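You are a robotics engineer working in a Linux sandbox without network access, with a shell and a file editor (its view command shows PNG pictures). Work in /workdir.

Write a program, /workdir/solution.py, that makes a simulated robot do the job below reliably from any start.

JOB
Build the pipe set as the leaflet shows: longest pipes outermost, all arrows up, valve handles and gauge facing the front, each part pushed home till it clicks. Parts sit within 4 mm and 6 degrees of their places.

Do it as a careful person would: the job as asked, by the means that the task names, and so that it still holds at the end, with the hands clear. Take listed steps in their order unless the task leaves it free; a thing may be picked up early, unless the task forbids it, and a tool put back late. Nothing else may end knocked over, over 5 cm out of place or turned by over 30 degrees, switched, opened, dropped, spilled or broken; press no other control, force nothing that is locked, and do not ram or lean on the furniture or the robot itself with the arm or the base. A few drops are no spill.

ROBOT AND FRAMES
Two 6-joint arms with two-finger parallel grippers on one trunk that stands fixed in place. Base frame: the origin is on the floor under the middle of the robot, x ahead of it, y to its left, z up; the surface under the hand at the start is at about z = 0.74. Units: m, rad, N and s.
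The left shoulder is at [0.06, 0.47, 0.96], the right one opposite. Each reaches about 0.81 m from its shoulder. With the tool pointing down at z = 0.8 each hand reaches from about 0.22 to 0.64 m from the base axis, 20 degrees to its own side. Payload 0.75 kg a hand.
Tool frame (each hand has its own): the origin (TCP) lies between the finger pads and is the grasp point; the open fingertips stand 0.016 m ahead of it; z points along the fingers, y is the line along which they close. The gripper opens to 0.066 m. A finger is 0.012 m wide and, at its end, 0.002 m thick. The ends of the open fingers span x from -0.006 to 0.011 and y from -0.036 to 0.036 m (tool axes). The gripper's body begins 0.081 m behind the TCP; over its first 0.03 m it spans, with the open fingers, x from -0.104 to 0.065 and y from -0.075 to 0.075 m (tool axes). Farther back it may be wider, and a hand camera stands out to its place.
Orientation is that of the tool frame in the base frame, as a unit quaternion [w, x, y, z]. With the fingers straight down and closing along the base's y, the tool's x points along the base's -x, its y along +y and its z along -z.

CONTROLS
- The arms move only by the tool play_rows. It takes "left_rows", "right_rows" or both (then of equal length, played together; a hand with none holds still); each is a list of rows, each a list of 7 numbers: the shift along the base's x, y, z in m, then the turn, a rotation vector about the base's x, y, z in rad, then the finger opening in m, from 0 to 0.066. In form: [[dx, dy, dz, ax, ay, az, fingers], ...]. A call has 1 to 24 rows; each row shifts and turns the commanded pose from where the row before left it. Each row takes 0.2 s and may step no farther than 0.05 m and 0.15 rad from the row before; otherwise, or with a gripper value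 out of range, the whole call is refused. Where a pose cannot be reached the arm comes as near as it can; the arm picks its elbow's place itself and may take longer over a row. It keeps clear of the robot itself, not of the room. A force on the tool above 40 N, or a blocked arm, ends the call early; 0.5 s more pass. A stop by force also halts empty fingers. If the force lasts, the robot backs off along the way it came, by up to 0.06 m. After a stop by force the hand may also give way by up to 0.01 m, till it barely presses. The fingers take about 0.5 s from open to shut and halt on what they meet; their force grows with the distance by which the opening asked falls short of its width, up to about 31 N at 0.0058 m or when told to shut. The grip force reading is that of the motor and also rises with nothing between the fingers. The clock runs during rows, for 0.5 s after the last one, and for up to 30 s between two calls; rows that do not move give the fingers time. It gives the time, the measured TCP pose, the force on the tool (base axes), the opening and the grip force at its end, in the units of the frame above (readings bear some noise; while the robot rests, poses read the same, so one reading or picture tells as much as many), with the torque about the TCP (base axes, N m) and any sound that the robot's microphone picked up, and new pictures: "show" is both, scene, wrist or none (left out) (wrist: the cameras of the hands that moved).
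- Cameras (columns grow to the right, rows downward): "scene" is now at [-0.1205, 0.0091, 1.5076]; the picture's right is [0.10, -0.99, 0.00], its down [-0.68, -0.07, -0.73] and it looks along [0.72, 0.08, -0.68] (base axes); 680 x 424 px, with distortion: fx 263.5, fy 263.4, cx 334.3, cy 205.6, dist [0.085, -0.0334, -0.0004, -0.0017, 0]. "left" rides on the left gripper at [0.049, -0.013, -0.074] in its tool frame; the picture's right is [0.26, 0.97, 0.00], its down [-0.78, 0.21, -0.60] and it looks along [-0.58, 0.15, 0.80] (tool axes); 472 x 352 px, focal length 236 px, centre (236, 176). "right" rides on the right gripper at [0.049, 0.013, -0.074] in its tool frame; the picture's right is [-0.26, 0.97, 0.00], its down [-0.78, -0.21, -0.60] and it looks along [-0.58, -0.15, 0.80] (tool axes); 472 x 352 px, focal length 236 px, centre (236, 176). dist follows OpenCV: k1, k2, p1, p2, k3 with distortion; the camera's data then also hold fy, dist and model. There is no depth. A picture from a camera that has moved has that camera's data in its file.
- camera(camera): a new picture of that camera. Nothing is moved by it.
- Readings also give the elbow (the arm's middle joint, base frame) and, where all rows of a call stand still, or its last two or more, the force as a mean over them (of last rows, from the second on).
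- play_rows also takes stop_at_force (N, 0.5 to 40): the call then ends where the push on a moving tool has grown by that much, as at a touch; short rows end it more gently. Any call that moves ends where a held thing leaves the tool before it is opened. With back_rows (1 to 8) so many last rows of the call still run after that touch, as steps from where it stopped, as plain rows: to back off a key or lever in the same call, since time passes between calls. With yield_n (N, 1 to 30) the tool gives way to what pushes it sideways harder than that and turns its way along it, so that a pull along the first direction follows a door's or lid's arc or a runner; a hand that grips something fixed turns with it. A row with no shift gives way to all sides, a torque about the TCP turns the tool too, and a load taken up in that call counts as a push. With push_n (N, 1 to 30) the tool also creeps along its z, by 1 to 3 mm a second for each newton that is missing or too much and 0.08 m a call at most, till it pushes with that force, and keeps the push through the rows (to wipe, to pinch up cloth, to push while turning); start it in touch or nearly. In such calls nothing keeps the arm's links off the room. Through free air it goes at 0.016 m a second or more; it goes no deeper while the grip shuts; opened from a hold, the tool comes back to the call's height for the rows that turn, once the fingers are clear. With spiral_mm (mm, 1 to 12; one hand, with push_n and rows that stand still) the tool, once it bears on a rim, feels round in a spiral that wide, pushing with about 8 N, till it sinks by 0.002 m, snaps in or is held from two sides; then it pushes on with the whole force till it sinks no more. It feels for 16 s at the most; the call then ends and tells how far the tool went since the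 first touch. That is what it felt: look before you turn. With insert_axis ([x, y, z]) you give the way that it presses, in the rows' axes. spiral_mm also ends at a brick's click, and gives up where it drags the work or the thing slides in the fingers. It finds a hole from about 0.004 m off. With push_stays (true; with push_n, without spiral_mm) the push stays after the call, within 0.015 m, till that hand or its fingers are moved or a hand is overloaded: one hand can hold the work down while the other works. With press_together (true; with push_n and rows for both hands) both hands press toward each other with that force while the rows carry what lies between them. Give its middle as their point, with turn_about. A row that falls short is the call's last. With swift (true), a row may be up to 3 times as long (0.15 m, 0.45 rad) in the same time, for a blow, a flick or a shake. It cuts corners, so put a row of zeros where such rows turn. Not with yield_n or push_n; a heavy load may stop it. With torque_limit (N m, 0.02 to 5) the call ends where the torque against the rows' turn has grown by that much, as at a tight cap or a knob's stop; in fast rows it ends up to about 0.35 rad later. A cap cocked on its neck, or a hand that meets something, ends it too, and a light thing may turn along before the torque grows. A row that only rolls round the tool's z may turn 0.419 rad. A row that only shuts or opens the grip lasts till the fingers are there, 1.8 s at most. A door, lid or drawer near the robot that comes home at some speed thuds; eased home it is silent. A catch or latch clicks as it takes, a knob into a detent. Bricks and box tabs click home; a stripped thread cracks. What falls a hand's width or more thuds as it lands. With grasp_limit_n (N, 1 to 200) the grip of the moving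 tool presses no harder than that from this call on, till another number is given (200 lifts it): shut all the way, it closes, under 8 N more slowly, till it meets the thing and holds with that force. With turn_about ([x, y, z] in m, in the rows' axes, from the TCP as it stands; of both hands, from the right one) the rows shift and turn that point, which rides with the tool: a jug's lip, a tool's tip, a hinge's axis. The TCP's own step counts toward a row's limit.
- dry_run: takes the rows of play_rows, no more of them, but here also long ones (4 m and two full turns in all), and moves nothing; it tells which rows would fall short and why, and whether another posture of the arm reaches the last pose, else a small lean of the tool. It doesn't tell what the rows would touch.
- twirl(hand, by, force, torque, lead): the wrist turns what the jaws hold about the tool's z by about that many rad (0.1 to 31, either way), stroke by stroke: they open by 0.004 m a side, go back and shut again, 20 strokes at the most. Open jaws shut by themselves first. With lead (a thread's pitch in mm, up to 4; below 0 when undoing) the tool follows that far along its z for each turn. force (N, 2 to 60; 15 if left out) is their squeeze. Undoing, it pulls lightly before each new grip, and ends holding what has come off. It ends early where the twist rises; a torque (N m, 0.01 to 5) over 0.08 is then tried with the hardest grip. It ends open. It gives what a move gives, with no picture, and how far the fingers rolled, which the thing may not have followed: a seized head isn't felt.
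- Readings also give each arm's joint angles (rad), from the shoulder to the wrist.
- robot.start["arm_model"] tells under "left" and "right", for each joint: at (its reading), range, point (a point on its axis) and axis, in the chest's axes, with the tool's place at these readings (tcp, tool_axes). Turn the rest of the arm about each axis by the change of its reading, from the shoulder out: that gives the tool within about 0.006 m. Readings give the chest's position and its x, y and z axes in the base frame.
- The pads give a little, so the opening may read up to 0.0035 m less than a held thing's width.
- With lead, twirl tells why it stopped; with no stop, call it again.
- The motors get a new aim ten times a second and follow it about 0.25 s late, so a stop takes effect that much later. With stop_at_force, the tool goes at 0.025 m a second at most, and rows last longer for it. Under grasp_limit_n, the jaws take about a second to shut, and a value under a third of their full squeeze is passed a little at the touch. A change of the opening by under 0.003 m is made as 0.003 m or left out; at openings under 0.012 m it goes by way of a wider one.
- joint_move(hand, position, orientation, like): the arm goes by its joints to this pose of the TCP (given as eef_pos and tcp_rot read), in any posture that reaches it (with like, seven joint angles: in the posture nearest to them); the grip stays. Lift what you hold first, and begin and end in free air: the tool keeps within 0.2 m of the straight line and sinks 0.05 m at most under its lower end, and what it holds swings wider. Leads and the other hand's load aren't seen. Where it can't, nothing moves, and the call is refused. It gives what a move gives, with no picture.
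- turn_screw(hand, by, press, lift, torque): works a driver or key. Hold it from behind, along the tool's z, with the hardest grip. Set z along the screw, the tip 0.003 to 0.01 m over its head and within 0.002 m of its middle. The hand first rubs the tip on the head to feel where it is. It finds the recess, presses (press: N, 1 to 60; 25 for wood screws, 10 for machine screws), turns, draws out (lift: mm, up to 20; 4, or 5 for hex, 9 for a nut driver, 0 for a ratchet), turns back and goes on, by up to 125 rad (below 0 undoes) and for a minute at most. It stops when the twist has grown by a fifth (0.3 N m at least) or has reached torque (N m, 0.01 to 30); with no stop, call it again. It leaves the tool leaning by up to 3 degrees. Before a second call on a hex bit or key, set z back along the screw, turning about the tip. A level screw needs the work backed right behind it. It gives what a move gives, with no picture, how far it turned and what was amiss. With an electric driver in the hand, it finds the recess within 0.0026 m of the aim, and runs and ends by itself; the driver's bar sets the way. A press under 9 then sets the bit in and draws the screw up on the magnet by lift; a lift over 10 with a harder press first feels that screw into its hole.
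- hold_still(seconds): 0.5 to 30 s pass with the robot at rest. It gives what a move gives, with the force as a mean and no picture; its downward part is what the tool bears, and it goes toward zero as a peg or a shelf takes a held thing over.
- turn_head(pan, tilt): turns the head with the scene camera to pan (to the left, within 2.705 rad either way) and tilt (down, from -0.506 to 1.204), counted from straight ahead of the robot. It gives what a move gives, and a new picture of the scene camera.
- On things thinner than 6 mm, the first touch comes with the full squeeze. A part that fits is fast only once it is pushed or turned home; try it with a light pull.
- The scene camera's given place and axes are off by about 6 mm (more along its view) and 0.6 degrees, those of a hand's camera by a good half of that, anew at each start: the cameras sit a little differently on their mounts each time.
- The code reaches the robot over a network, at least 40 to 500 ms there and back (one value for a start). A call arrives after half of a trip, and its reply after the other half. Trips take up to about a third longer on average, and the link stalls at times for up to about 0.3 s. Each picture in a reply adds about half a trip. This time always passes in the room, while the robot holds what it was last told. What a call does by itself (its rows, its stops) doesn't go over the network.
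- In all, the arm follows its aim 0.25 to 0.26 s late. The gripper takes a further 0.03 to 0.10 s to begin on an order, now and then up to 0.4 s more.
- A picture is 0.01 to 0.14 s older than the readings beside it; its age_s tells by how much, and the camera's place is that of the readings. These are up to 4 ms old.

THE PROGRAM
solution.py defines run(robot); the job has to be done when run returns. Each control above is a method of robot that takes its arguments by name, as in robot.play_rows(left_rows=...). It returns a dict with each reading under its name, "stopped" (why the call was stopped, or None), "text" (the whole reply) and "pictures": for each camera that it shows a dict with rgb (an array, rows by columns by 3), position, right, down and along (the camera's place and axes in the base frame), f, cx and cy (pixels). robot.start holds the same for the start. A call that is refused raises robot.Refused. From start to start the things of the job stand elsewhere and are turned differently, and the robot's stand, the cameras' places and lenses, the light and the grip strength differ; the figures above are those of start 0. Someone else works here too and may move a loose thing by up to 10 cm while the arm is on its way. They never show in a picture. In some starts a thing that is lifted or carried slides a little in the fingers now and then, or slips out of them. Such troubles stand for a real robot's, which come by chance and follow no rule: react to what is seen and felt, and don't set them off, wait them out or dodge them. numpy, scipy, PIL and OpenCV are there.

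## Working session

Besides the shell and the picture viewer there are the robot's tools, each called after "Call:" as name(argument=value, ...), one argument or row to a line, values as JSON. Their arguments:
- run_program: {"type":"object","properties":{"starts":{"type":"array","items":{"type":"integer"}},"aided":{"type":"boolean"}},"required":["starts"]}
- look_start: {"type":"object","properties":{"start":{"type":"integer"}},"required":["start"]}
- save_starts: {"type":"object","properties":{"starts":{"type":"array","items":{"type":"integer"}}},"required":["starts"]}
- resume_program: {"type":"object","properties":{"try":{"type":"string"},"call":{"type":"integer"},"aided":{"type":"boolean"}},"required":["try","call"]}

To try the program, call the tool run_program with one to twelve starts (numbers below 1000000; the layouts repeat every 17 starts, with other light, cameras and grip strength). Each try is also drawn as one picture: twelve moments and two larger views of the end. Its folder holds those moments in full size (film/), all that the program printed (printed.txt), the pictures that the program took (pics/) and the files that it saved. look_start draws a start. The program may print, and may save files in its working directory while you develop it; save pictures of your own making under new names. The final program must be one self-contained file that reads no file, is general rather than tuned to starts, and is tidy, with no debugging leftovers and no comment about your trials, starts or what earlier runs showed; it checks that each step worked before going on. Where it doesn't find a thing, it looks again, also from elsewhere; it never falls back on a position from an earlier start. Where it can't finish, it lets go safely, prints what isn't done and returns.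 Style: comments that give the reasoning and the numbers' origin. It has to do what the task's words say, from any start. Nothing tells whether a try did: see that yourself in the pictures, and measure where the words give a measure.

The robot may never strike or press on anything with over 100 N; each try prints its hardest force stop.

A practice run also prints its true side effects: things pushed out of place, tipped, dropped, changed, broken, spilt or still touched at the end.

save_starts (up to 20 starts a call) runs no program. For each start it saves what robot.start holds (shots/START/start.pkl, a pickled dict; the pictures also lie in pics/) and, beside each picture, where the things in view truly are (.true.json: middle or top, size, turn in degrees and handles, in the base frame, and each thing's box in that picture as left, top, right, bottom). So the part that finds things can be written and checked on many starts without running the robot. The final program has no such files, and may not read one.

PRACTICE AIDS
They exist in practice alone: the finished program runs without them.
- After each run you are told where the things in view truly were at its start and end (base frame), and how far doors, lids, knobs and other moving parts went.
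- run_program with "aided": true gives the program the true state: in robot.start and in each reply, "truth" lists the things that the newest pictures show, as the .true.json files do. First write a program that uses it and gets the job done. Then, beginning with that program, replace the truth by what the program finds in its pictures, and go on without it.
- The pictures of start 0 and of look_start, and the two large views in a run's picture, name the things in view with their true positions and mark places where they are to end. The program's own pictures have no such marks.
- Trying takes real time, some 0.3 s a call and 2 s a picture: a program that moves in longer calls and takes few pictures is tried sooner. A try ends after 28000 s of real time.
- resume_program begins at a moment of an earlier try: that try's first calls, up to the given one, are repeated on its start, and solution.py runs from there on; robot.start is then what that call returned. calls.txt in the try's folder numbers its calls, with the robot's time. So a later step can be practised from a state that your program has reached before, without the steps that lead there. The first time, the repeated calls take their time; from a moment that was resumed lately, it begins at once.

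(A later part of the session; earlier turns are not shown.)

```bash
cd /workdir/dev/s && cat p3_arms.py p4_views.py
```

```text
# ----------------------------------------------------------------------------------------------
# The arms. Paths are planned in true joint angles and sent as rows that make up for the joints'
# offsets, sag and friction.
# ----------------------------------------------------------------------------------------------

WIDE = 0.066
# Fitted to where the joints come to rest after moves in free air. A joint stops short of its aim
# by its sag and by its band of friction; the second rows are per N m of the arm's own weight on it.
# The bands are taken on the low side, so that corrections close in rather than swing.
SAG = np.array([(0, -3, -3.5, -1, -0.5, 0), (0, -2.4, -1.2, -12.5, -11.6, -8.9)]) * 1e-3
BAND = np.array([(4.2, 1.5, 6, 1.5, 1, 3), (0, 1.35, 0, 2, 0, 0)]) * 1e-3
STIFFNESS = np.array([90, 205, 215, 40, 95, 20])  # N m / rad
# The most that is planned for one row: two thirds of the limits, which leaves room for the above.
ROW_SHIFT, ROW_TURN = 0.034, 0.11


class Trouble(Exception):
    """A step did not go as planned; the caller looks again and tries anew."""


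def from_quaternion(q):
    return Rotation.from_quat(np.roll(q, -1)).as_matrix()


def twist_between(A, B):
    """Shift and turn, in base axes, that take pose A to pose B."""
    return np.concatenate([B[..., :3, 3] - A[..., :3, 3],
                           rotvec(B[..., :3, :3] @ np.swapaxes(A[..., :3, :3], -1, -2))], -1)


def lag(side, q, going=0):
    """How far each joint's aim must lie from q, for joints that are going up (1), down (-1) or neither."""
    origins, axes, T = chain(side, q)
    # Rough masses of the upper arm, the forearm and the hand, and how many joints bear each.
    lumps = ((0.8, origins[1:3].mean(0), 2), (0.7, origins[2:4].mean(0), 3), (0.9, apply(T, (-0.015, 0, -0.12)), 6))
    weight = sum((np.cross(at - origins, -9.8 * mass * Z) * axes).sum(1) * (np.arange(6) < n) for mass, at, n in lumps)
    return SAG[0] + SAG[1] * weight + going * (BAND[0] + BAND[1] * abs(weight))


class Arm:
    def __init__(self, side, reply):
        self.side = side
        self.signs = np.array([-1, 1, 1, -1, 1, -1]) if side == "left" else np.ones(6)  # it reads mirrored
        self.errors = np.zeros(12)  # of the six joint readings, then of the camera's mount
        self.opening, self.held, self.palette = WIDE, None, Palette()
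        self.release = WIDE  # the opening that lets go of what it holds
        self.way_out = None  # while it is in a tight spot: the pose to which it backs off
        self.read(reply)
        picture = reply["pictures"][side]
        axes = rot(rotvec(np.column_stack([picture[k] for k in ("right", "down", "along")])))
        self.mount = inv(tool_pose(side, self.reading)) @ pose(picture["position"], axes)
        self.assume(self.reading + lag(side, self.q))

    def read(self, reply):
        q = np.delete(reply[self.side + "_joint angles"], 2) * self.signs
        T = pose(reply[self.side + "_eef_pos"], from_quaternion(reply[self.side + "_tcp_rot"]))
        # The angles are rounded to 1 mrad but the position to 0.1 mm, so that sharpens them.
        weight = 1 / np.repeat([1e-4, 1e-3, 5e-4], [3, 3, 6])
        A = np.vstack([jacobian(self.side, q), np.eye(6)]) * weight[:, None]
        b = np.r_[twist_between(tool_pose(self.side, q), T), np.zeros(6)] * weight
        self.reading = q + np.linalg.lstsq(A, b, rcond=None)[0]
        self.force = np.array(reply.get(self.side + "_mean force", reply[self.side + "_ft_force"]))
        self.torque = np.array(reply[self.side + "_torque"])
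        self.width = reply[self.side + "_gripper_width"]
        self.squeeze = reply[self.side + "_gripper_force"]  #D

    @property
    def q(self):
        return self.reading + self.errors[:6]

    @property
    def T(self):
        return tool_pose(self.side, self.q)

    def camera(self):
        """The camera's pose in the tool frame."""
        return moved(self.mount, self.errors[6:], self.mount[:3, 3])

    def assume(self, aim):
        """Take this as the motors' aim, from which the next rows count."""
        self.aim, self.bias, self.going = aim, np.zeros(6), np.zeros(6)

    def give(self, force, torque=(0, 0, 0), point=None):
        """How far the joints' aim must lie ahead for the tool to press that hard."""
        return jacobian(self.side, self.q, point).T @ np.r_[force, torque] / STIFFNESS

    def rows_to(self, aim):
        n = 1
        while True:
            T = tool_pose(self.side, np.linspace(self.aim, aim, n + 1))
            steps = twist_between(T[:-1], T[1:])
            if norm(steps[:, :3]).max() < 0.049 and norm(steps[:, 3:]).max() < 0.148:
                self.aim = aim
                return [[*map(float, step), self.opening] for step in steps]
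            n += 1

    def rows_along(self, path, loads=0):
        """Rows through the path's joint angles, each joint aimed ahead in the way that it is going."""
        rows, turned_at = [], self.q
        for q, load in zip(path, np.broadcast_to(loads, np.shape(path))):
            moves = abs(q - turned_at) > 0.7e-3
            self.going = np.where(moves, np.sign(q - turned_at), self.going)
            turned_at = np.where(moves, q, turned_at)
            rows += self.rows_to(q - self.errors[:6] + lag(self.side, q, self.going) + self.bias + load)
        return rows

    def learn(self, wanted):
        """Allow from now on for half of what a move in free air missed by."""
        self.bias = np.clip(self.bias + np.clip(0.5 * (wanted - self.q), -0.004, 0.004), -0.02, 0.02)

    def rest(self, n):
        return [[0, 0, 0, 0, 0, 0, self.opening]] * n

    def line(self, *poses):
        """Joint angles along straight lines from here through the poses."""
        T = [self.T]
        for B in poses:
            A, step = T[-1], twist_between(T[-1], B)
            share = np.linspace(0, 1, int(norm(step[:3]) / 0.005) + 3)[1:, None]
            T += list(moved(A, share * step, A[:3, 3]))
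        Q = joints_for(self.side, np.array(T))
        if leeway(Q[1:]).min() < min(leeway(self.q), 0) - 0.12 or abs(np.diff(Q, axis=0)).max() > 0.6:
            raise Trouble("the %s arm cannot reach along that line" % self.side)
        return Q


def paced(side, Q, row_shift=ROW_SHIFT):
    """One point of a finely divided joint path for each row, easing in and out."""
    T = tool_pose(side, Q)
    steps = twist_between(T[:-1], T[1:])
    rows = np.max([norm(steps[:, :3]) / row_shift, norm(steps[:, 3:]) / ROW_TURN,
                   abs(np.diff(Q, axis=0)).max(1) / 0.16], 0) + 1e-6
    done = np.r_[0, np.cumsum(rows)]
    n = int(np.ceil(done[-1])) + 2
    speed = np.minimum(np.minimum(np.arange(n), np.arange(n)[::-1]) + 1, 3)
    at = np.cumsum(speed) / speed.sum() * done[-1]
    return np.column_stack([np.interp(at, done, column) for column in Q.T])


class Rig:
    """The robot, with the state of both arms."""

    def __init__(self, robot):
        self.robot = robot
        self.arms = [Arm(side, robot.start) for side in SHOULDER]
        self.sounds = []

    def other(self, arm):
        return self.arms[arm is self.arms[0]]

    def note(self, reply):
        for arm in self.arms:
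            arm.read(reply)
        if reply.get("heard"):
            self.sounds.append(reply["heard"])
            LOG('      heard', reply["heard"])  #D
        return reply

    def play(self, rows, stop_is_trouble=True, **options):
        """Play rows ({arm: rows}) in as few calls as may be."""
        n = max(map(len, rows.values()))
        for part in np.array_split(np.arange(n), -(-n // 24)):
            sent = {arm.side + "_rows": (r + arm.rest(n - len(r)))[part[0]:part[-1] + 1] for arm, r in rows.items()}
            reply = self.note(self.robot.play_rows(**sent, **options))
            if reply["stopped"] or "short" in reply["text"] or "push_n" in options:
                # The robot has put its aim somewhere else; the motors' torques tell where.
                for arm in rows:
                    arm.assume(arm.reading + lag(arm.side, arm.q) - arm.give(arm.force, arm.torque))
                if stop_is_trouble:
                    raise Trouble(reply["stopped"] or "a row fell short")
        return reply

    def follow(self, paths):
        """Move through free air along paced paths ({arm: path})."""
        self.play({arm: arm.rows_along(path) + arm.rest(1) for arm, path in paths.items()})
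        for arm, path in paths.items():
            arm.learn(path[-1])

    def straight(self, arm, *poses, speed=0.02):
        self.follow({arm: paced(arm.side, arm.line(*poses), speed)})

    def settle(self, arm, goal):
        """Small moves, till the tool is about as near to its goal as friction allows."""
        for _ in range(3):
            if norm(goal[:3, 3] - arm.T[:3, 3]) < 1.2 * MM:
                return
            self.follow({arm: np.tile(arm.line(goal)[-1], (3, 1))})

    def relax(self, arm):
        """Aim the motors at where the joints are, so that the tool stops pressing."""
        arm.going = np.zeros(6)
        self.play({arm: arm.rows_along([arm.q]) + arm.rest(1)})

    def set_opening(self, arm, opening):
        arm.opening = float(np.clip(opening, 0, WIDE))
        self.play({arm: arm.rest(2)})

    def jump(self, arm, q):
        """A joint move. Unlike rows it names a pose outright, so the aim is known exactly after it."""
        aim = q - arm.errors[:6] + lag(arm.side, q)
        T = tool_pose(arm.side, aim)
        self.note(self.robot.joint_move(
            hand=arm.side, position=T[:3, 3].tolist(), like=np.insert(aim * arm.signs, 2, 0).tolist(),
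            orientation=np.roll(Rotation.from_matrix(T[:3, :3]).as_quat(), 1).tolist()))
        arm.assume(aim)

    def pictures(self, *arms):
        """Views of these arms' cameras, all from the same moment."""
        reply = self.play({arm: arm.rest(1) for arm in arms}, show="wrist")
        return [View(reply["pictures"][arm.side], arm, self.other(arm)) for arm in arms]
# ----------------------------------------------------------------------------------------------
# Pictures of the hand cameras, and the calibration of both arms from them.
# ----------------------------------------------------------------------------------------------

TABLE_Z = 0.74
LINK = [rod((0, 0, -20), (0, 0, 320), 30, ROBOT)]
# How far off the joint readings, then the camera's place and axes on the hand, are expected to be.
ARM_ERRORS = np.r_[np.array([2, 1, 1, 5, 2, 2]) * DEG, np.array([4, 2, 4]) * MM, [0.005] * 3]


# The looks of each material, from pictures in various light: log red / green, log blue / green and
# log brightness; then their spread in saturation, hue and brightness.
LOOKS = np.array([(0, 0, 0, 0.035, 0.028, 0.3), (0.25, -0.335, 4.55, 0.055, 0.028, 0.3),
                  (-0.005, 0.02, 5.05, 0.028, 0.024, 0.3), (0.49, -0.42, 4.25, 0.14, 0.06, 0.38),
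                  (0.9, -0.045, 4.45, 0.2, 0.05, 0.3), (-0.31, 0.52, 4.5, 0.15, 0.06, 0.3),
                  (0.19, -0.76, 4.4, 0.17, 0.06, 0.45), (-0.04, 0.055, 4.5, 0.025, 0.022, 0.25),
                  (0, 0, 3.0, 0.25, 0.25, 0.35), (0, 0, 3.75, 0.03, 0.03, 0.22)])


class Palette:
    """Tells materials by their colour in one camera.

    The fingers are a neutral black and always in view, so they show the cast of the light. The
    table's colour is whatever most of the table shows.
    """

    def __init__(self):
        self.fingers, self.tables = [], []

    def features(self, colour):
        colour = colour * (32 / np.mean(self.fingers, 0)).astype(np.float32)
        red, green, blue = np.moveaxis(np.log(colour + 12), -1, 0)
        return np.stack([red - green, blue - green, np.log(colour.mean(-1) + 12)], -1)

    def learn(self, view):
        colour, rays = view.blocks(8).reshape(-1, 3), view.rays(view.grid(8).reshape(-1, 2))
        which = cast(view.eye, rays, view.robot)[2]
        fingers = colour[(which == 0) | (which == 1)]
        self.fingers.append(fingers[fingers.sum(1) <= np.median(fingers.sum(1))].mean(0))
        spot = view.eye + rays * (TABLE_Z - view.eye[2]) / np.minimum(rays[:, 2:], -1e-3)
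        self.tables.append(colour[(which < 0) & (abs(spot[:, 0] - 0.42) < 0.15) & (abs(spot[:, 1]) < 0.55)])
        table = self.features(np.vstack(self.tables[:12]))
        for _ in range(3):
            off = norm(table[:, :2] - np.median(table[:, :2], 0))
            table = table[off <= np.quantile(off, 0.65)]
        self.looks = LOOKS.astype(np.float32)
        self.looks[TABLE, :3] = np.median(table, 0)

    def likeness(self, colour):
        """For each colour, the chance of each material; the last is anything else."""
        a, b, light = np.moveaxis(self.features(colour)[..., None, :] - self.looks[:, :3], -1, 0)
        hue, spreads = np.arctan2(self.looks[:, 1], self.looks[:, 0]), self.looks[:, 3:].T
        far = (((a * np.cos(hue) + b * np.sin(hue)) / spreads[0]) ** 2
               + ((b * np.cos(hue) - a * np.sin(hue)) / spreads[1]) ** 2 + (light / spreads[2]) ** 2)
        chance = np.insert((1 + far / 7) ** -5 / spreads.prod(0), OTHER, 4, -1)  # a bell with long tails
        return chance / chance.sum(-1, keepdims=True)


def robot_solids(side, q, width):
    """An arm as (solids, pose) pairs, for casting rays."""
    joints, _, T = chain(side, q)
    links = [(LINK, pose(joints[k], along(joints[k + 1] - joints[k]))) for k in (1, 2)]
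    return [(FINGERS[0], T @ pose(-Y * width / 2)), (FINGERS[1], T @ pose(Y * width / 2)), (HAND_SOLIDS, T), *links]


class View:
    """A picture, with how both arms stood when it was taken."""

    def __init__(self, picture, arm, other):
        self.rgb, self.f = picture["rgb"], picture["f"]
        self.size = np.array(self.rgb.shape[1::-1])
        self.middle = np.array([picture["cx"], picture["cy"]]) - 0.5  # pixel centres at whole numbers
        self.arm, self.stood = arm, {a: (a.reading, a.width) for a in (arm, other)}
        self.shift = np.zeros(6)  # what its own hand is off by beyond that, about the camera
        self.place()
        arm.palette.learn(self)

    def place(self):
        """Work out the poses of the camera and the arms from their errors as they are known now."""
        q = {arm: reading + arm.errors[:6] for arm, (reading, _) in self.stood.items()}
        self.tools = {arm: tool_pose(arm.side, q[arm]) for arm in q}
        off = moved(np.eye(4), self.shift, apply(self.tools[self.arm], self.arm.camera()[:3, 3]))
        self.robot = [(solids, off @ T if arm is self.arm else T)
                      for arm in q for solids, T in robot_solids(arm.side, q[arm], self.stood[arm][1])]
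        tool = self.tools[self.arm] = off @ self.tools[self.arm]
        self.T = tool @ self.arm.camera()  # finer than the picture's own data, which are rounded to 1 mm
        # How the camera shifts and turns with each of its arm's errors.
        self.response = np.hstack([jacobian(self.arm.side, q[self.arm], self.eye), np.kron(np.eye(2), tool[:3, :3])])

    @property
    def eye(self):
        return self.T[:3, 3]

    def project(self, points):
        """Pixels of points; those behind the camera fall far outside the picture."""
        p = (points - self.eye) @ self.T[:3, :3]
        return np.where(p[..., 2:] > 0.02, p[..., :2] / np.maximum(p[..., 2:], 0.02) * self.f + self.middle, -999)

    def rays(self, pixels):
        return unit(np.insert((pixels - self.middle) / self.f, 2, 1, -1)) @ self.T[:3, :3].T

    def inside(self, pixels, margin=0):
        return ((pixels >= margin) & (pixels <= self.size - 1 - margin)).all(-1)

    def grid(self, step):
        """The middles of square blocks of that many pixels, by row and column."""
        return np.stack(np.meshgrid(*(np.arange(n // step) for n in self.size)), -1) * step + (step - 1) / 2

    def blocks(self, step):
        """The mean colour of those blocks."""
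        return cv2.resize(self.rgb, tuple(self.size // step), interpolation=cv2.INTER_AREA).astype(np.float32)

    def robot_mask(self):
        """The pixels that show the robot, with a margin."""
        pixels = self.grid(4)
        hit = cast(self.eye, self.rays(pixels.reshape(-1, 2)), self.robot)[2] >= 0
        wide = cv2.dilate(hit.reshape(pixels.shape[:2]).astype(np.uint8), np.ones((3, 3)))
        return cv2.resize(wide, tuple(self.size), interpolation=cv2.INTER_NEAREST) > 0


def matched_rays(views):
    """Rows: the numbers of two views, and the rays (camera axes) in which both see one feature."""
    sift, features, rows = cv2.SIFT_create(contrastThreshold=0.02, enable_precise_upscale=True), [], []
    for view in views:
        grey = cv2.cvtColor(view.rgb, cv2.COLOR_RGB2GRAY)
        spots, looks = sift.detectAndCompute(grey, (~view.robot_mask()).astype(np.uint8))
        looks = np.ones((0, 128)) if looks is None else looks
        rays = np.insert((np.reshape([s.pt for s in spots], (-1, 2)) - view.middle) / view.f, 2, 1, 1)
        features.append((rays, unit(np.sqrt(looks))))
    for a, b in itertools.combinations([k for k, (rays, _) in enumerate(features) if len(rays) > 12], 2):
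        alike = features[a][1] @ features[b][1].T
        best, gap = alike.argmax(1), 1 - np.partition(alike, -2, 1)[:, -2:]
        sure = (gap[:, 1] < 0.64 * gap[:, 0]) & (alike.argmax(0)[best] == np.arange(len(best)))
        A, B = features[a][0][sure], features[b][0][best[sure]]
        if len(A) >= 12:
            good = cv2.findEssentialMat(A[:, :2], B[:, :2], np.eye(3), cv2.RANSAC, 0.99, 1 / views[a].f, 200)[1]
            if good is not None and good.sum() >= max(12, 0.3 * len(A)):
                rows.append(np.c_[np.tile([a, b], (len(A), 1)), A, B][good[:, 0] > 0])
    if not rows:
        raise Trouble("the pictures have nothing in common")
    return np.vstack(rows)


def calibrate(arms, views):
    """Find the arms' errors for which the rays to the same feature meet.

    Returns the information matrix of the errors, in units of ARM_ERRORS.
    """
    rows = matched_rays(views)
    a, b = rows[:, :2].T.astype(int)
    _, pair, count = np.unique(a * len(views) + b, return_inverse=True, return_counts=True)
    noise = 0.3 * np.sqrt(1 + count[pair] / 6)  # pixels; the matches of one pair share their errors
    for scale in (20, 10, 5, 3, 2, 1, 0.7, 0.7, 0.7):
        T, response = np.array([v.T for v in views]), np.array([error_response(arms, v) for v in views])
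        A, B = (T[a, :3, :3] @ rows[:, 2:5, None])[..., 0], (T[b, :3, :3] @ rows[:, 5:, None])[..., 0]
        base = T[b, :3, 3] - T[a, :3, 3]
        across, by_a, by_b = np.cross(A, B), np.cross(B, base), np.cross(base, A)
        per_pixel = np.hypot(*(norm((g[:, None] @ T[k, :3, :2])[:, 0]) for g, k in ((by_a, a), (by_b, b)))) / views[0].f
        miss = (base * across).sum(1) / per_pixel
        # The scale of the base line drops out of a miss in pixels, hence the term along it.
        by_base = across - unit(base) * (unit(base) * across).sum(1)[:, None]
        J = (np.c_[-by_base, np.cross(A, by_a)][:, None] @ response[a]
             + np.c_[by_base, np.cross(B, by_b)][:, None] @ response[b])[:, 0] / per_pixel[:, None]
        weight = 1 / (noise * max(1, scale / 2)) ** 2 / (1 + (miss / scale) ** 2)
        known = (J.T * weight) @ J + np.eye(24)
        so_far = np.concatenate([arm.errors / ARM_ERRORS for arm in arms])
        correct(arms, views, -np.linalg.solve(known, J.T @ (weight * miss) + so_far))
    return known


def error_response(arms, view):
    """How a camera moves with the errors of both arms, in units of ARM_ERRORS."""
    return np.hstack([view.response * ARM_ERRORS * (arm is view.arm) for arm in arms])


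def correct(arms, views, change):
    for arm, part in zip(arms, change.reshape(2, 12)):
        arm.errors = arm.errors + part * ARM_ERRORS
    for view in views:
        view.place()
```

```bash
cd /workdir/dev/s && cat p5_fit.py p6_find.py
```

```text
# ----------------------------------------------------------------------------------------------
# Things, and fitting their poses to the edges in pictures.
# ----------------------------------------------------------------------------------------------

@dataclass(eq=False)
class Thing:
    name: str
    shape: Shape
    key: int = WOOD           # the colour by which it is looked for
    front: bool = False       # whether its turn about its own z matters
    flat: bool = False        # whether it always lies flat on the table
    local: np.ndarray = None  # the pose in the parent's frame; None while it is not known
    parent: object = None     # the arm that holds it or the thing that it sits in; None: the base
    clues: np.ndarray = None  # what pictures have told so far of which way round it is

    @property
    def middle(self):
        return self.shape.centre if self.shape else 0.4 * X

    def frame(self, view=None):
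        """The parent's pose, now or when that picture was taken."""
        if isinstance(self.parent, Arm):
            return view.tools[self.parent] if view else self.parent.T
        return self.parent.pose(view) if self.parent else np.eye(4)

    def pose(self, view=None):
        return self.frame(view) @ self.local

    def centre(self, view=None):
        return apply(self.pose(view), self.middle)

    def lineage(self):
        return [self] + (self.parent.lineage() if isinstance(self.parent, Thing) else [])

    def attach(self, parent, T=None):
        """Give it another parent, where it is or at the pose T."""
        T = self.pose() if T is None else T
        self.parent = parent
        self.local = inv(self.frame()) @ T


def outline(view, wanted, scene, gap=3):
    """Where the edges of the wanted things should show, about gap pixels apart.

    Gives their points, pixels and normals in the picture, the materials behind and before the
    normals, and the index of their thing in wanted. The rest of the scene may hide them.
    """
    found = [np.zeros((0, 7))]
    for k, thing in enumerate(wanted):
        T, centre = thing.pose(view), thing.centre(view)
        step = gap * norm(centre - view.eye) / view.f
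        if angle_between(centre - view.eye, view.T[:3, 2]) < 0.9 + thing.shape.radius / norm(centre - view.eye):
            points, tangents = map(np.vstack, zip(*(s.edges(apply(inv(T), view.eye), step) for s in thing.shape.solids)))
            found.append(np.c_[apply(T, points), tangents @ T[:3, :3].T, np.full(len(points), k)])
    found = np.vstack(found)
    found = found[view.inside(view.project(found[:, :3]), 3)]
    points, owner, pixels = found[:, :3], found[:, 6].astype(int), view.project(found[:, :3])
    normals = unit(view.project(points + 1e-4 * found[:, 3:6]) - pixels) @ [[0, 1], [-1, 0]]
    # Two rays to each side tell whether this is an edge between two fields of some width.
    solids = [(t.shape.solids, t.pose(view)) for t in [*wanted, *(t for t in scene if t not in wanted)]]
    beside = np.concatenate([pixels + shift * normals for shift in (-0.2, 0.2, -1.2, 1.2)])
    hits = [x.reshape(4, -1) for x in cast(view.eye, view.rays(beside), solids + view.robot)]
    flip = hits[0][1] < hits[0][0]
    normals[flip] *= -1
    depth, material, which = (np.where(flip, x[[1, 0, 3, 2]], x) for x in hits)
    distance, drop = norm(points - view.eye), depth[1] - depth[0]
    good = ((abs(depth[0] - distance) < 2 * MM + 0.012 * distance) & ((material[0] != material[1]) | (drop > 6 * MM))
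            & ((which[0] == owner) | (which[1] == owner) & (drop < 2 * MM)) & (material[:2] == material[2:]).all(0))
    return points[good], pixels[good], normals[good], material[0, good], material[1, good], owner[good]


def edges_near(view, pixels, normals, inner, outer, reach):
    """The three best edges along each normal: how far off each is, and how well it suits (0 to 1)."""
    steps = np.arange(-reach - 2, reach + 3)
    at, image = pixels[:, None] + steps[:, None] * normals[:, None], view.rgb.astype(np.float32)
    tangents = normals[:, None, ::-1] * [1, -1]
    left, mid, right = (cv2.remap(image, (at + k * tangents).astype(np.float32), None, cv2.INTER_LINEAR,
                                  borderMode=cv2.BORDER_REPLICATE) for k in (-1, 0, 1))
    colour = (left + mid + right) / 3
    slope, aslant = norm(colour[:, 2:] - colour[:, :-2]), norm(left - right)[:, 1:-1]
    before, here, after = slope[:, :-2], slope[:, 1:-1], slope[:, 2:]
    offset = steps[2:-2] + 0.5 * (before - after) / np.minimum(before - 2 * here + after, -1e-3)
    strength = np.maximum(here - aslant[:, 1:-1], 0) ** 2 * ((here > before) & (here >= after))
    # The colours should go over from the one material to the other.
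    seen = view.arm.palette.likeness(colour)
    lead = (np.take_along_axis(seen, inner[:, None, None], 2) - np.take_along_axis(seen, outer[:, None, None], 2))[..., 0]
    change = np.clip((lead[:, :-4] + lead[:, 1:-3] - lead[:, 3:-1] - lead[:, 4:]) / 3, 0, 1)
    faint = 2 + 0.1 * colour[:, 2:-2].mean(-1)  # contrast counts in proportion to the brightness
    suits = strength / (strength + faint ** 2) * np.where(inner[:, None] == outer[:, None], 0.15, 0.04 + change)
    best = np.argsort(-suits, 1)[:, :3]
    return np.take_along_axis(offset, best, 1), np.take_along_axis(suits, best, 1)


def leave(shift, turn):
    """How far off a pose may be, in mm and degrees: one number for all axes, or one for each."""
    return np.r_[np.ones(3) * shift * MM, np.ones(3) * turn * DEG]


VIEW_SLACK = leave(0.5, 0.1)  # what is left of a camera's error after calibration


def fit(views, free, scene, reach=8, slack=None, known=None):
    """Move the free things ({thing: leave, in the parent's axes}) till their edges match the views.

    Each camera may shift a little; one that is given a slack of its own ({view: leave}) stays
    shifted. Given what is known of the arms' errors, those are corrected as well, and known is
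    updated. Returns for each thing that moves the number of edge points that were found where
    they should be, and the number that should show.
    """
    wanted, arms = [t for t in scene if any(a in free for a in t.lineage())], sorted(views[0].stood, key=lambda a: a.side)
    first = {t: 6 * k for k, t in enumerate(free)}
    own, errors = 6 * len(free), 24 * (known is not None)
    total, tally, slack = np.zeros(own + errors), {}, slack or {}
    for reach in (reach, 4) if reach > 4 else (reach,):
        seen = []
        for view in views:
            points, pixels, normals, inner, outer, owner = outline(view, wanted, scene)
            if not len(points):
                continue
            # How far an edge moves along its normal when its point moves.
            p = (points - view.eye) @ view.T[:3, :3]
            pull = np.c_[normals, -(normals * p[:, :2]).sum(1) / p[:, 2]] * view.f / p[:, 2:] @ view.T[:3, :3].T
            camera = -np.c_[pull, np.cross(points - view.eye, pull)]
            camera[np.array([t.parent is view.arm for t in wanted])[owner]] = 0  # what it holds moves with it
            J = np.zeros((len(points), own + errors))
            for k, thing in enumerate(wanted):
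                for mover in (a for a in thing.lineage() if a in free):
                    i, R = owner == k, mover.frame(view)[:3, :3]
                    J[i, first[mover]:first[mover] + 6] = np.c_[
                        pull[i] @ R, np.cross(points[i] - mover.centre(view), pull[i]) @ R] * free[mover]
            if errors:
                J[:, own:] = camera @ error_response(arms, view)
            seen.append((view, slack.get(view, VIEW_SLACK), J, camera, owner, inner != outer,
                         *edges_near(view, pixels, normals, inner, outer, reach)))
        prior = np.eye(own + errors)
        if errors:
            prior[own:, own:] = known
        step, shifts, tally = np.zeros(own + errors), np.zeros((len(seen), 6)), np.zeros((len(wanted), 2))
        for blur in [*np.geomspace(reach / 1.5, 0.7, 9), 0.7, 0.7]:
            H, g, backs = prior.copy(), -prior @ total, []
            tally[:] = 0
            for (view, scale, J, camera, owner, clear, offset, suits), shift in zip(seen, shifts):
                C = camera * scale
                miss = offset - (J @ step + C @ shift)[:, None]
                share = suits * np.exp(-0.5 * (miss / blur) ** 2)
                share /= share.sum(1, keepdims=True) + 0.06
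                # Neighbouring points err alike, so each counts as if it were good to two blurs only.
                weight, target = share.sum(1) / (2 * blur) ** 2, (share * offset).sum(1) / (2 * blur) ** 2
                # The camera's own shift is eliminated here and worked out again below.
                loose, link = np.linalg.inv((C.T * weight) @ C + np.eye(6)), (C.T * weight) @ J
                drag = C.T @ target - view.shift * scale / (scale ** 2 + 1e-12)
                H += (J.T * weight) @ J - link.T @ loose @ link
                g += J.T @ target - link.T @ loose @ drag
                backs.append((loose, link, drag))
                np.add.at(tally, owner, np.c_[share.sum(1) * clear, clear])
            step = np.linalg.solve(H, g)
            shifts = [loose @ (drag - link @ step) for loose, link, drag in backs]
        total += step
        for (view, scale, *_), shift in zip(seen, shifts):
            if view in slack:
                view.shift = view.shift + shift * scale
                view.place()
        for thing, k in first.items():
            thing.local = moved(thing.local, step[k:k + 6] * free[thing], apply(thing.local, thing.middle))
        if errors:
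            correct(arms, views, step[own:])
    if errors:
        known[:] = np.linalg.inv(np.linalg.inv(H)[own:, own:])
    return dict(zip(wanted, tally))
# ----------------------------------------------------------------------------------------------
# Finding things. A guess at a pose is rated by how much better the colours in the pictures are
# explained with the thing there than without it.
# ----------------------------------------------------------------------------------------------

# How often a material (row) looks like another (column): tapes and labels bear white signs, white
# turns grey in the shade, and a bore shows the material of its wall.
LOOKS_LIKE = np.eye(OTHER + 1, dtype=np.float32) + 0.02
LOOKS_LIKE[[RED, BLUE, WHITE, GREY, COPPER], [WHITE, WHITE, GREY, WHITE, WOOD]] = 0.15
LOOKS_LIKE[[GREY, WHITE, YELLOW], ROBOT] = 0.15, 0.06, 0.1
LOOKS_LIKE[BORE, TABLE + 1:] = 0.5


class Evidence:
    """Pictures at half size, with the depth and the fitness of the known scene in each pixel."""

    def __init__(self, views, table, scene):
        self.views, self.table = views, table
        self.seen, self.fitness, self.depth, self.shown = [], [], [], []
        for view in views:
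            likeness = view.arm.palette.likeness(view.blocks(2))
            fitness = np.log(likeness @ LOOKS_LIKE.T)
            rays = view.rays(view.grid(2))
            depth = (table.local[:3, 3] - view.eye) @ table.local[:3, 2] / np.minimum(rays @ table.local[:3, 2], -1e-3)
            depth[view.robot_mask()[::2, ::2]] = 0
            # Walls, the floor and the leaflet make wide fields that are not table; nothing there needs explaining.
            seen = likeness.argmax(-1).astype(np.uint8)
            wide = (int(0.04 * view.f / max(view.eye[2] - TABLE_Z - 0.1, 0.06)),) * 2
            strange, bare = (cv2.blur((m & (depth > 0)).astype(np.float32), wide)
                             for m in (~np.isin(seen, (TABLE, WOOD)), seen == TABLE))
            backdrop = cv2.dilate(((strange > 0.7) & (bare < 0.04)).astype(np.uint8), np.ones(wide)) > 0
            fitness[..., OTHER] = fitness[..., TABLE:OTHER].max(-1)
            self.seen.append(seen)
            self.fitness.append(fitness.astype(np.float16))
            self.depth.append(depth.astype(np.float32))
            self.shown.append(np.where(backdrop, OTHER, TABLE).astype(np.uint8))
        for thing in scene:
            self.add(thing)

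    def add(self, thing):
        for view, depth, shown in zip(self.views, self.depth, self.shown):
            T = thing.pose(view)
            corners = view.project(apply(T, thing.shape.points[::7])) / 2
            (left, top), (right, bottom) = np.clip([corners.min(0) - 3, corners.max(0) + 4], 0, 999).astype(int)
            window = np.s_[top:bottom, left:right]
            rays = view.rays(view.grid(2)[window])
            far, material, _ = cast(view.eye, rays.reshape(-1, 3), [(thing.shape.solids, T)])
            nearer = far.reshape(rays.shape[:2]) < np.minimum(depth[window], 5)
            depth[window][nearer], shown[window][nearer] = far[nearer.ravel()], material[nearer.ravel()]

    def look_up(self, k, points):
        """Row and column of points in picture k, and whether nothing known hides them there."""
        view = self.views[k]
        pixels = view.project(points)
        column, row = np.moveaxis(np.clip((pixels + 0.5) // 2, 0, view.size // 2 - 1).astype(int), -1, 0)
        return (row, column), view.inside(pixels) & (norm(points - view.eye) < self.depth[k][row, column] + 2 * MM)

    def spots(self, colours, radius):
        """Places where the pictures agree on those colours and no known thing has them."""
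        odd = [np.isin(seen, colours) & (depth > 0) & (shown != OTHER)
               & (cv2.dilate(np.isin(shown, colours).astype(np.uint8), np.ones((5, 5))) == 0)
               for seen, depth, shown in zip(self.seen, self.depth, self.shown)]
        heights, points = TABLE_Z + np.arange(0, 0.13, 0.005), []
        for view, mask in zip(self.views, odd):
            pixels = view.grid(2)[cv2.medianBlur(mask.astype(np.uint8), 3) > 0]
            rays = view.rays(pixels[RNG.permutation(thinned(np.c_[pixels, 0 * pixels[:, 0]], radius / 3e-3))[:150]])
            points.append(view.eye + rays[:, None] * ((heights - view.eye[2]) / np.minimum(rays[:, 2:], -1e-3))[..., None])
        points = np.vstack(points)
        votes = -9.0 * ((abs(points[..., 0] - 0.42) > 0.35) | (abs(points[..., 1]) > 0.64))
        for k, mask in enumerate(odd):
            at, visible = self.look_up(k, points)
            votes += visible * (mask[at] - 2 * (self.seen[k][at] == TABLE) - ((self.seen[k][at] == WOOD) & (WOOD not in colours)))
        good = votes.max(1) >= 2
        points, votes, spots = points[good, votes.argmax(1)[good]], votes.max(1)[good], []
        near, free = norm(points[:, None] - points) < radius, np.ones(len(points), bool)
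        while free.any() and len(spots) < 16:
            group = near[((near @ (votes * free)) * free).argmax()] & free
            spots.append(np.average(points[group], 0, votes[group]))
            free &= ~group & (norm(points - spots[-1]) > 1.3 * radius)
        return spots

    def best_views(self, spot):
        """The nearest pictures that show the spot and what is around it."""
        around = spot + 0.02 * np.vstack([X, Y, -X, -Y, Z, 0.3 * Z])
        worth = np.array([self.look_up(k, around)[1].mean() / norm(spot - v.eye) for k, v in enumerate(self.views)])
        return np.argsort(-worth)[:np.clip(np.count_nonzero(worth), 1, 7)]

    def rate(self, shape, poses, pictures, count=100):
        """The gain for each pose, summed over the shape's surface in mm^2, in a typical picture."""
        some = np.linspace(0, len(shape.points) - 1, count).astype(int)
        points, materials = apply(poses, shape.points[some]), shape.materials[some]
        normals, gain = shape.normals[some] @ np.swapaxes(poses[:, :3, :3], 1, 2), 0
        for k in pictures:
            at, visible = self.look_up(k, points)
            facing = np.maximum((unit(self.views[k].eye - points) * normals).sum(-1), 0) * visible
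            gain += (facing * (self.fitness[k][(*at, materials)] - self.fitness[k][(*at, self.shown[k][at])])).sum(1)
        lowest = apply(inv(self.table.local), points.reshape(-1, 3))[:, 2].reshape(-1, count).min(1)
        likely = np.interp(lowest, np.array([-15, -5, 18, 26]) * MM, [0.3, 1, 1, 0.5])
        return gain * likely / (len(pictures) + 1) / count * shape.area

    def climb(self, thing, T, pictures):
        """Improve a guess by random steps that get smaller."""
        freedom = leave([30, 30, 0], [0, 0, 15]) if thing.flat else leave(4, 7)
        for size in np.geomspace(1, 0.15, 12 if thing.flat else 6):
            steps = np.vstack([np.zeros(6), RNG.normal(size=(40, 6)) * freedom * size])
            poses = moved(T, steps, apply(T, thing.shape.centre))
            T = poses[self.rate(thing.shape, poses, pictures, 300 if thing.flat else 100).argmax()]
        return T

    def guesses(self, thing, colours, spots):
        """The best poses that put a piece of the thing in those colours on one of the spots, with their pictures."""
        shape, found = thing.shape, []
        keys = shape.points[np.isin(shape.materials, colours)]
        keys = np.array([k.mean(0) for k in np.array_split(keys[keys[:, 2].argsort()], 1 + 2 * (len(colours) > 1))])
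        turns = spin(2, spread(2 * np.pi, 15 * DEG))
        rolls = turns[::3] if thing.front else np.eye(3)[None]
        lying = (turns[:, None] @ spin(0, np.pi / 2) @ rolls).reshape(-1, 3, 3)
        for R in (turns[:12], turns[12:]) if thing.flat else (rolls, lying):
            rated = []
            for spot, pictures in spots:
                poses = np.vstack([pose(spot - R @ key, R) for key in keys])
                if thing.flat:
                    poses[:, 2, 3] = 0
                    poses = self.table.local @ poses
                gains = self.rate(shape, poses, pictures)
                rated.append((gains.max(), poses[gains.argmax()], pictures))
            found += sorted(rated, key=lambda guess: -guess[0])[:4]
        return [(thing, self.climb(thing, T, pictures), pictures) for _, T, pictures in found]


PLAIN = 0.03  # blank faces measure less than this, printed ones twice as much or more


def busyness(view, thing, local, scene):
    """How much the brightness changes along the thing's z where its signs should be, if at that pose.

    Gives the weighted sum and the sum of the weights.
    """
    T = thing.frame(view) @ local
    points = apply(T, thing.shape.signs)
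    near = cast(view.eye, unit(points - view.eye), [(thing.shape.solids, T)] + view.robot
                + [(t.shape.solids, t.pose(view)) for t in scene if t is not thing])[0]
    facing = (unit(view.eye - points) * (thing.shape.sign_normals @ T[:3, :3].T)).sum(1)
    good = (abs(near - norm(points - view.eye)) < MM) & (facing > 0.4) & view.inside(view.project(points), 3)
    if good.sum() < 4:
        return 0, 0
    above, below = (cv2.remap(view.rgb.astype(np.float32), view.project(points[None, good] + step * T[:3, 2])
                              .astype(np.float32), None, cv2.INTER_LINEAR)[0].sum(1) for step in (MM, -MM))
    weight = (0.2 * facing / near)[good] ** 4
    return abs(above - below) / (above + below + 30) @ weight, weight.sum()


def agreement(view, thing, poses, scene):
    """How well the colours round a thing are explained, pixel by pixel, with it at each of the poses."""
    radius = 1.1 * thing.shape.radius * view.f / norm(thing.centre(view) - view.eye)
    step = np.ceil(radius / 40)
    around = np.mgrid[-radius:radius:step, -radius:radius:step].reshape(2, -1).T
    pixels = (view.project(thing.centre(view)) + around[norm(around) < radius]).round().astype(int)
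    pixels = pixels[view.inside(pixels)]
    fitness = np.log(view.arm.palette.likeness(view.rgb[pixels[:, 1], pixels[:, 0]].astype(np.float32)) @ LOOKS_LIKE.T)
    rays = view.rays(pixels)
    depth, material, _ = cast(view.eye, rays, [(t.shape.solids, t.pose(view)) for t in scene if t is not thing] + view.robot)
    hits = [cast(view.eye, rays, [(thing.shape.solids, thing.frame(view) @ local)]) for local in poses]
    shown = [np.where(far < depth, its, material) for far, its, _ in hits]
    return fitness[np.arange(len(rays)), shown].sum(1) * step ** 2


def turn_right_way(views, thing, scene):
    """Some parts have much the same outline both ways round; their arrows, dial or handle tell which it is."""
    if thing.shape.flip is None:
        return
    poses = [thing.local, thing.local @ thing.shape.flip]
    if thing.clues is None:
        # A dial that lies face down is not seen at all, and then the plain back has to tell.
        thing.clues = np.array([(0.5 * PLAIN, 0.5)] * 2)
    for view in views:
        if thing.shape.signs is None:
            thing.clues[:, 0] += agreement(view, thing, poses, scene)
        else:
            thing.clues += [busyness(view, thing, local, scene) for local in poses]
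    worth = thing.clues[:, 0] / thing.clues[:, 1]
    if thing.shape.signs is not None:
        worth *= [1 + (T[2, 2] > 0.9) for T in thing.frame() @ poses]  # things seldom stand on their heads
    LOG('      way round', thing.name, (worth * 100 if thing.shape.signs is not None else worth[0] - worth[1]), 'FLIPPED' * int(worth[1] > worth[0]))  #D
    if worth[1] > worth[0]:
        thing.local, thing.clues = poses[1], thing.clues[::-1]


def best_twin(views, thing, scene, reach=6):
    """Fit the thing as it is, as each of its twins and upright, and keep the best."""
    starts, tried = [thing.local @ twin for twin in (np.eye(4), *thing.shape.twins)], []
    ups = [np.sign(T[2, 2]) * (abs(T[2, 2]) > 0.55) for T in starts]  # what is not lying stands straight
    for T, up in [*zip(starts, ups)] + [(starts[0], 1)] * (1 not in ups):
        thing.local = moved(T, np.r_[0, 0, 0, turn_between(T[:3, 2], up * Z)], apply(T, thing.middle))
        freedom = leave([8, 8, 0], [0, 0, 3]) if thing.flat else leave(4, [1, 1, 10] if up else 8)
        tried.append((support(fit(views, {thing: freedom}, scene, reach)[thing]) + 0.1 * up, thing.local))
    thing.local = max(tried, key=lambda t: t[0])[1]


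def support(tally):
    """The share of a thing's edges that were found; a few points alone don't count for much."""
    return tally[0] / (tally[1] + 12)


def find(views, table, scene, missing):
    """Look for the missing things, best guess first; each that is found explains its pixels."""
    evidence, found, refuted = Evidence(views, table, scene), [], {t: [np.zeros(3)] for t in missing}
    # First the wooden things, then the parts by their key colours, then by any colour, as the key may be hidden.
    for flat, colours in ((True, ()),) * 2 + ((False, ()),) * 2 + ((False, (WHITE, COPPER, RED, BLUE, YELLOW, GREY)),) * 2:
        sought = {t: (colours or (t.key,), 0.09 if flat else 0.017) for t in missing if t.flat == flat and t not in found}
        spots = {kind: [(s, evidence.best_views(s)) for s in evidence.spots(*kind)] for kind in set(sought.values())}
        guesses = [guess for t, kind in sought.items() for guess in evidence.guesses(
            t, kind[0], [spot for spot in spots[kind] if (norm(refuted[t] - spot[0]) < 0.03).sum() < 3])]
        while guesses:
            gains = [evidence.rate(t.shape, T[None], pictures, 400)[0] / t.shape.area for t, T, pictures in guesses]
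            best = np.argmax([g * t.shape.area for g, (t, _, _) in zip(gains, guesses)])
            thing, T, pictures = guesses.pop(best)
            if gains[best] < 0.06:
                continue
            thing.attach(table, T)
            known = [*scene, *found, thing]
            best_twin([views[k] for k in pictures], thing, known, 12 if flat else 6)
            share = support(fit(views, {thing: leave([4, 4, 0], [0, 0, 2]) if flat else leave(2, 2)}, known, 4)[thing])
            # Things neither sink into the table nor hover; that tells long pipes from short ones in the stand.
            lowest = apply(thing.local, thing.shape.points)[:, 2].min()
            if share > (0.6 if flat else 0.48) and -8 * MM < lowest < (24 * MM if share < 0.7 or lowest < 45 * MM else 1):
                found.append(thing)
                thing.clues = None
                turn_right_way(views, thing, known)
                evidence.add(thing)
                guesses = [guess for guess in guesses if guess[0] is not thing]
            else:
                LOG('      reject', thing.name, thing.centre() / MM, gains[best], share, lowest / MM) if share > .42 else 0  #D
                refuted[thing].append(thing.centre())
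                thing.local = None
```

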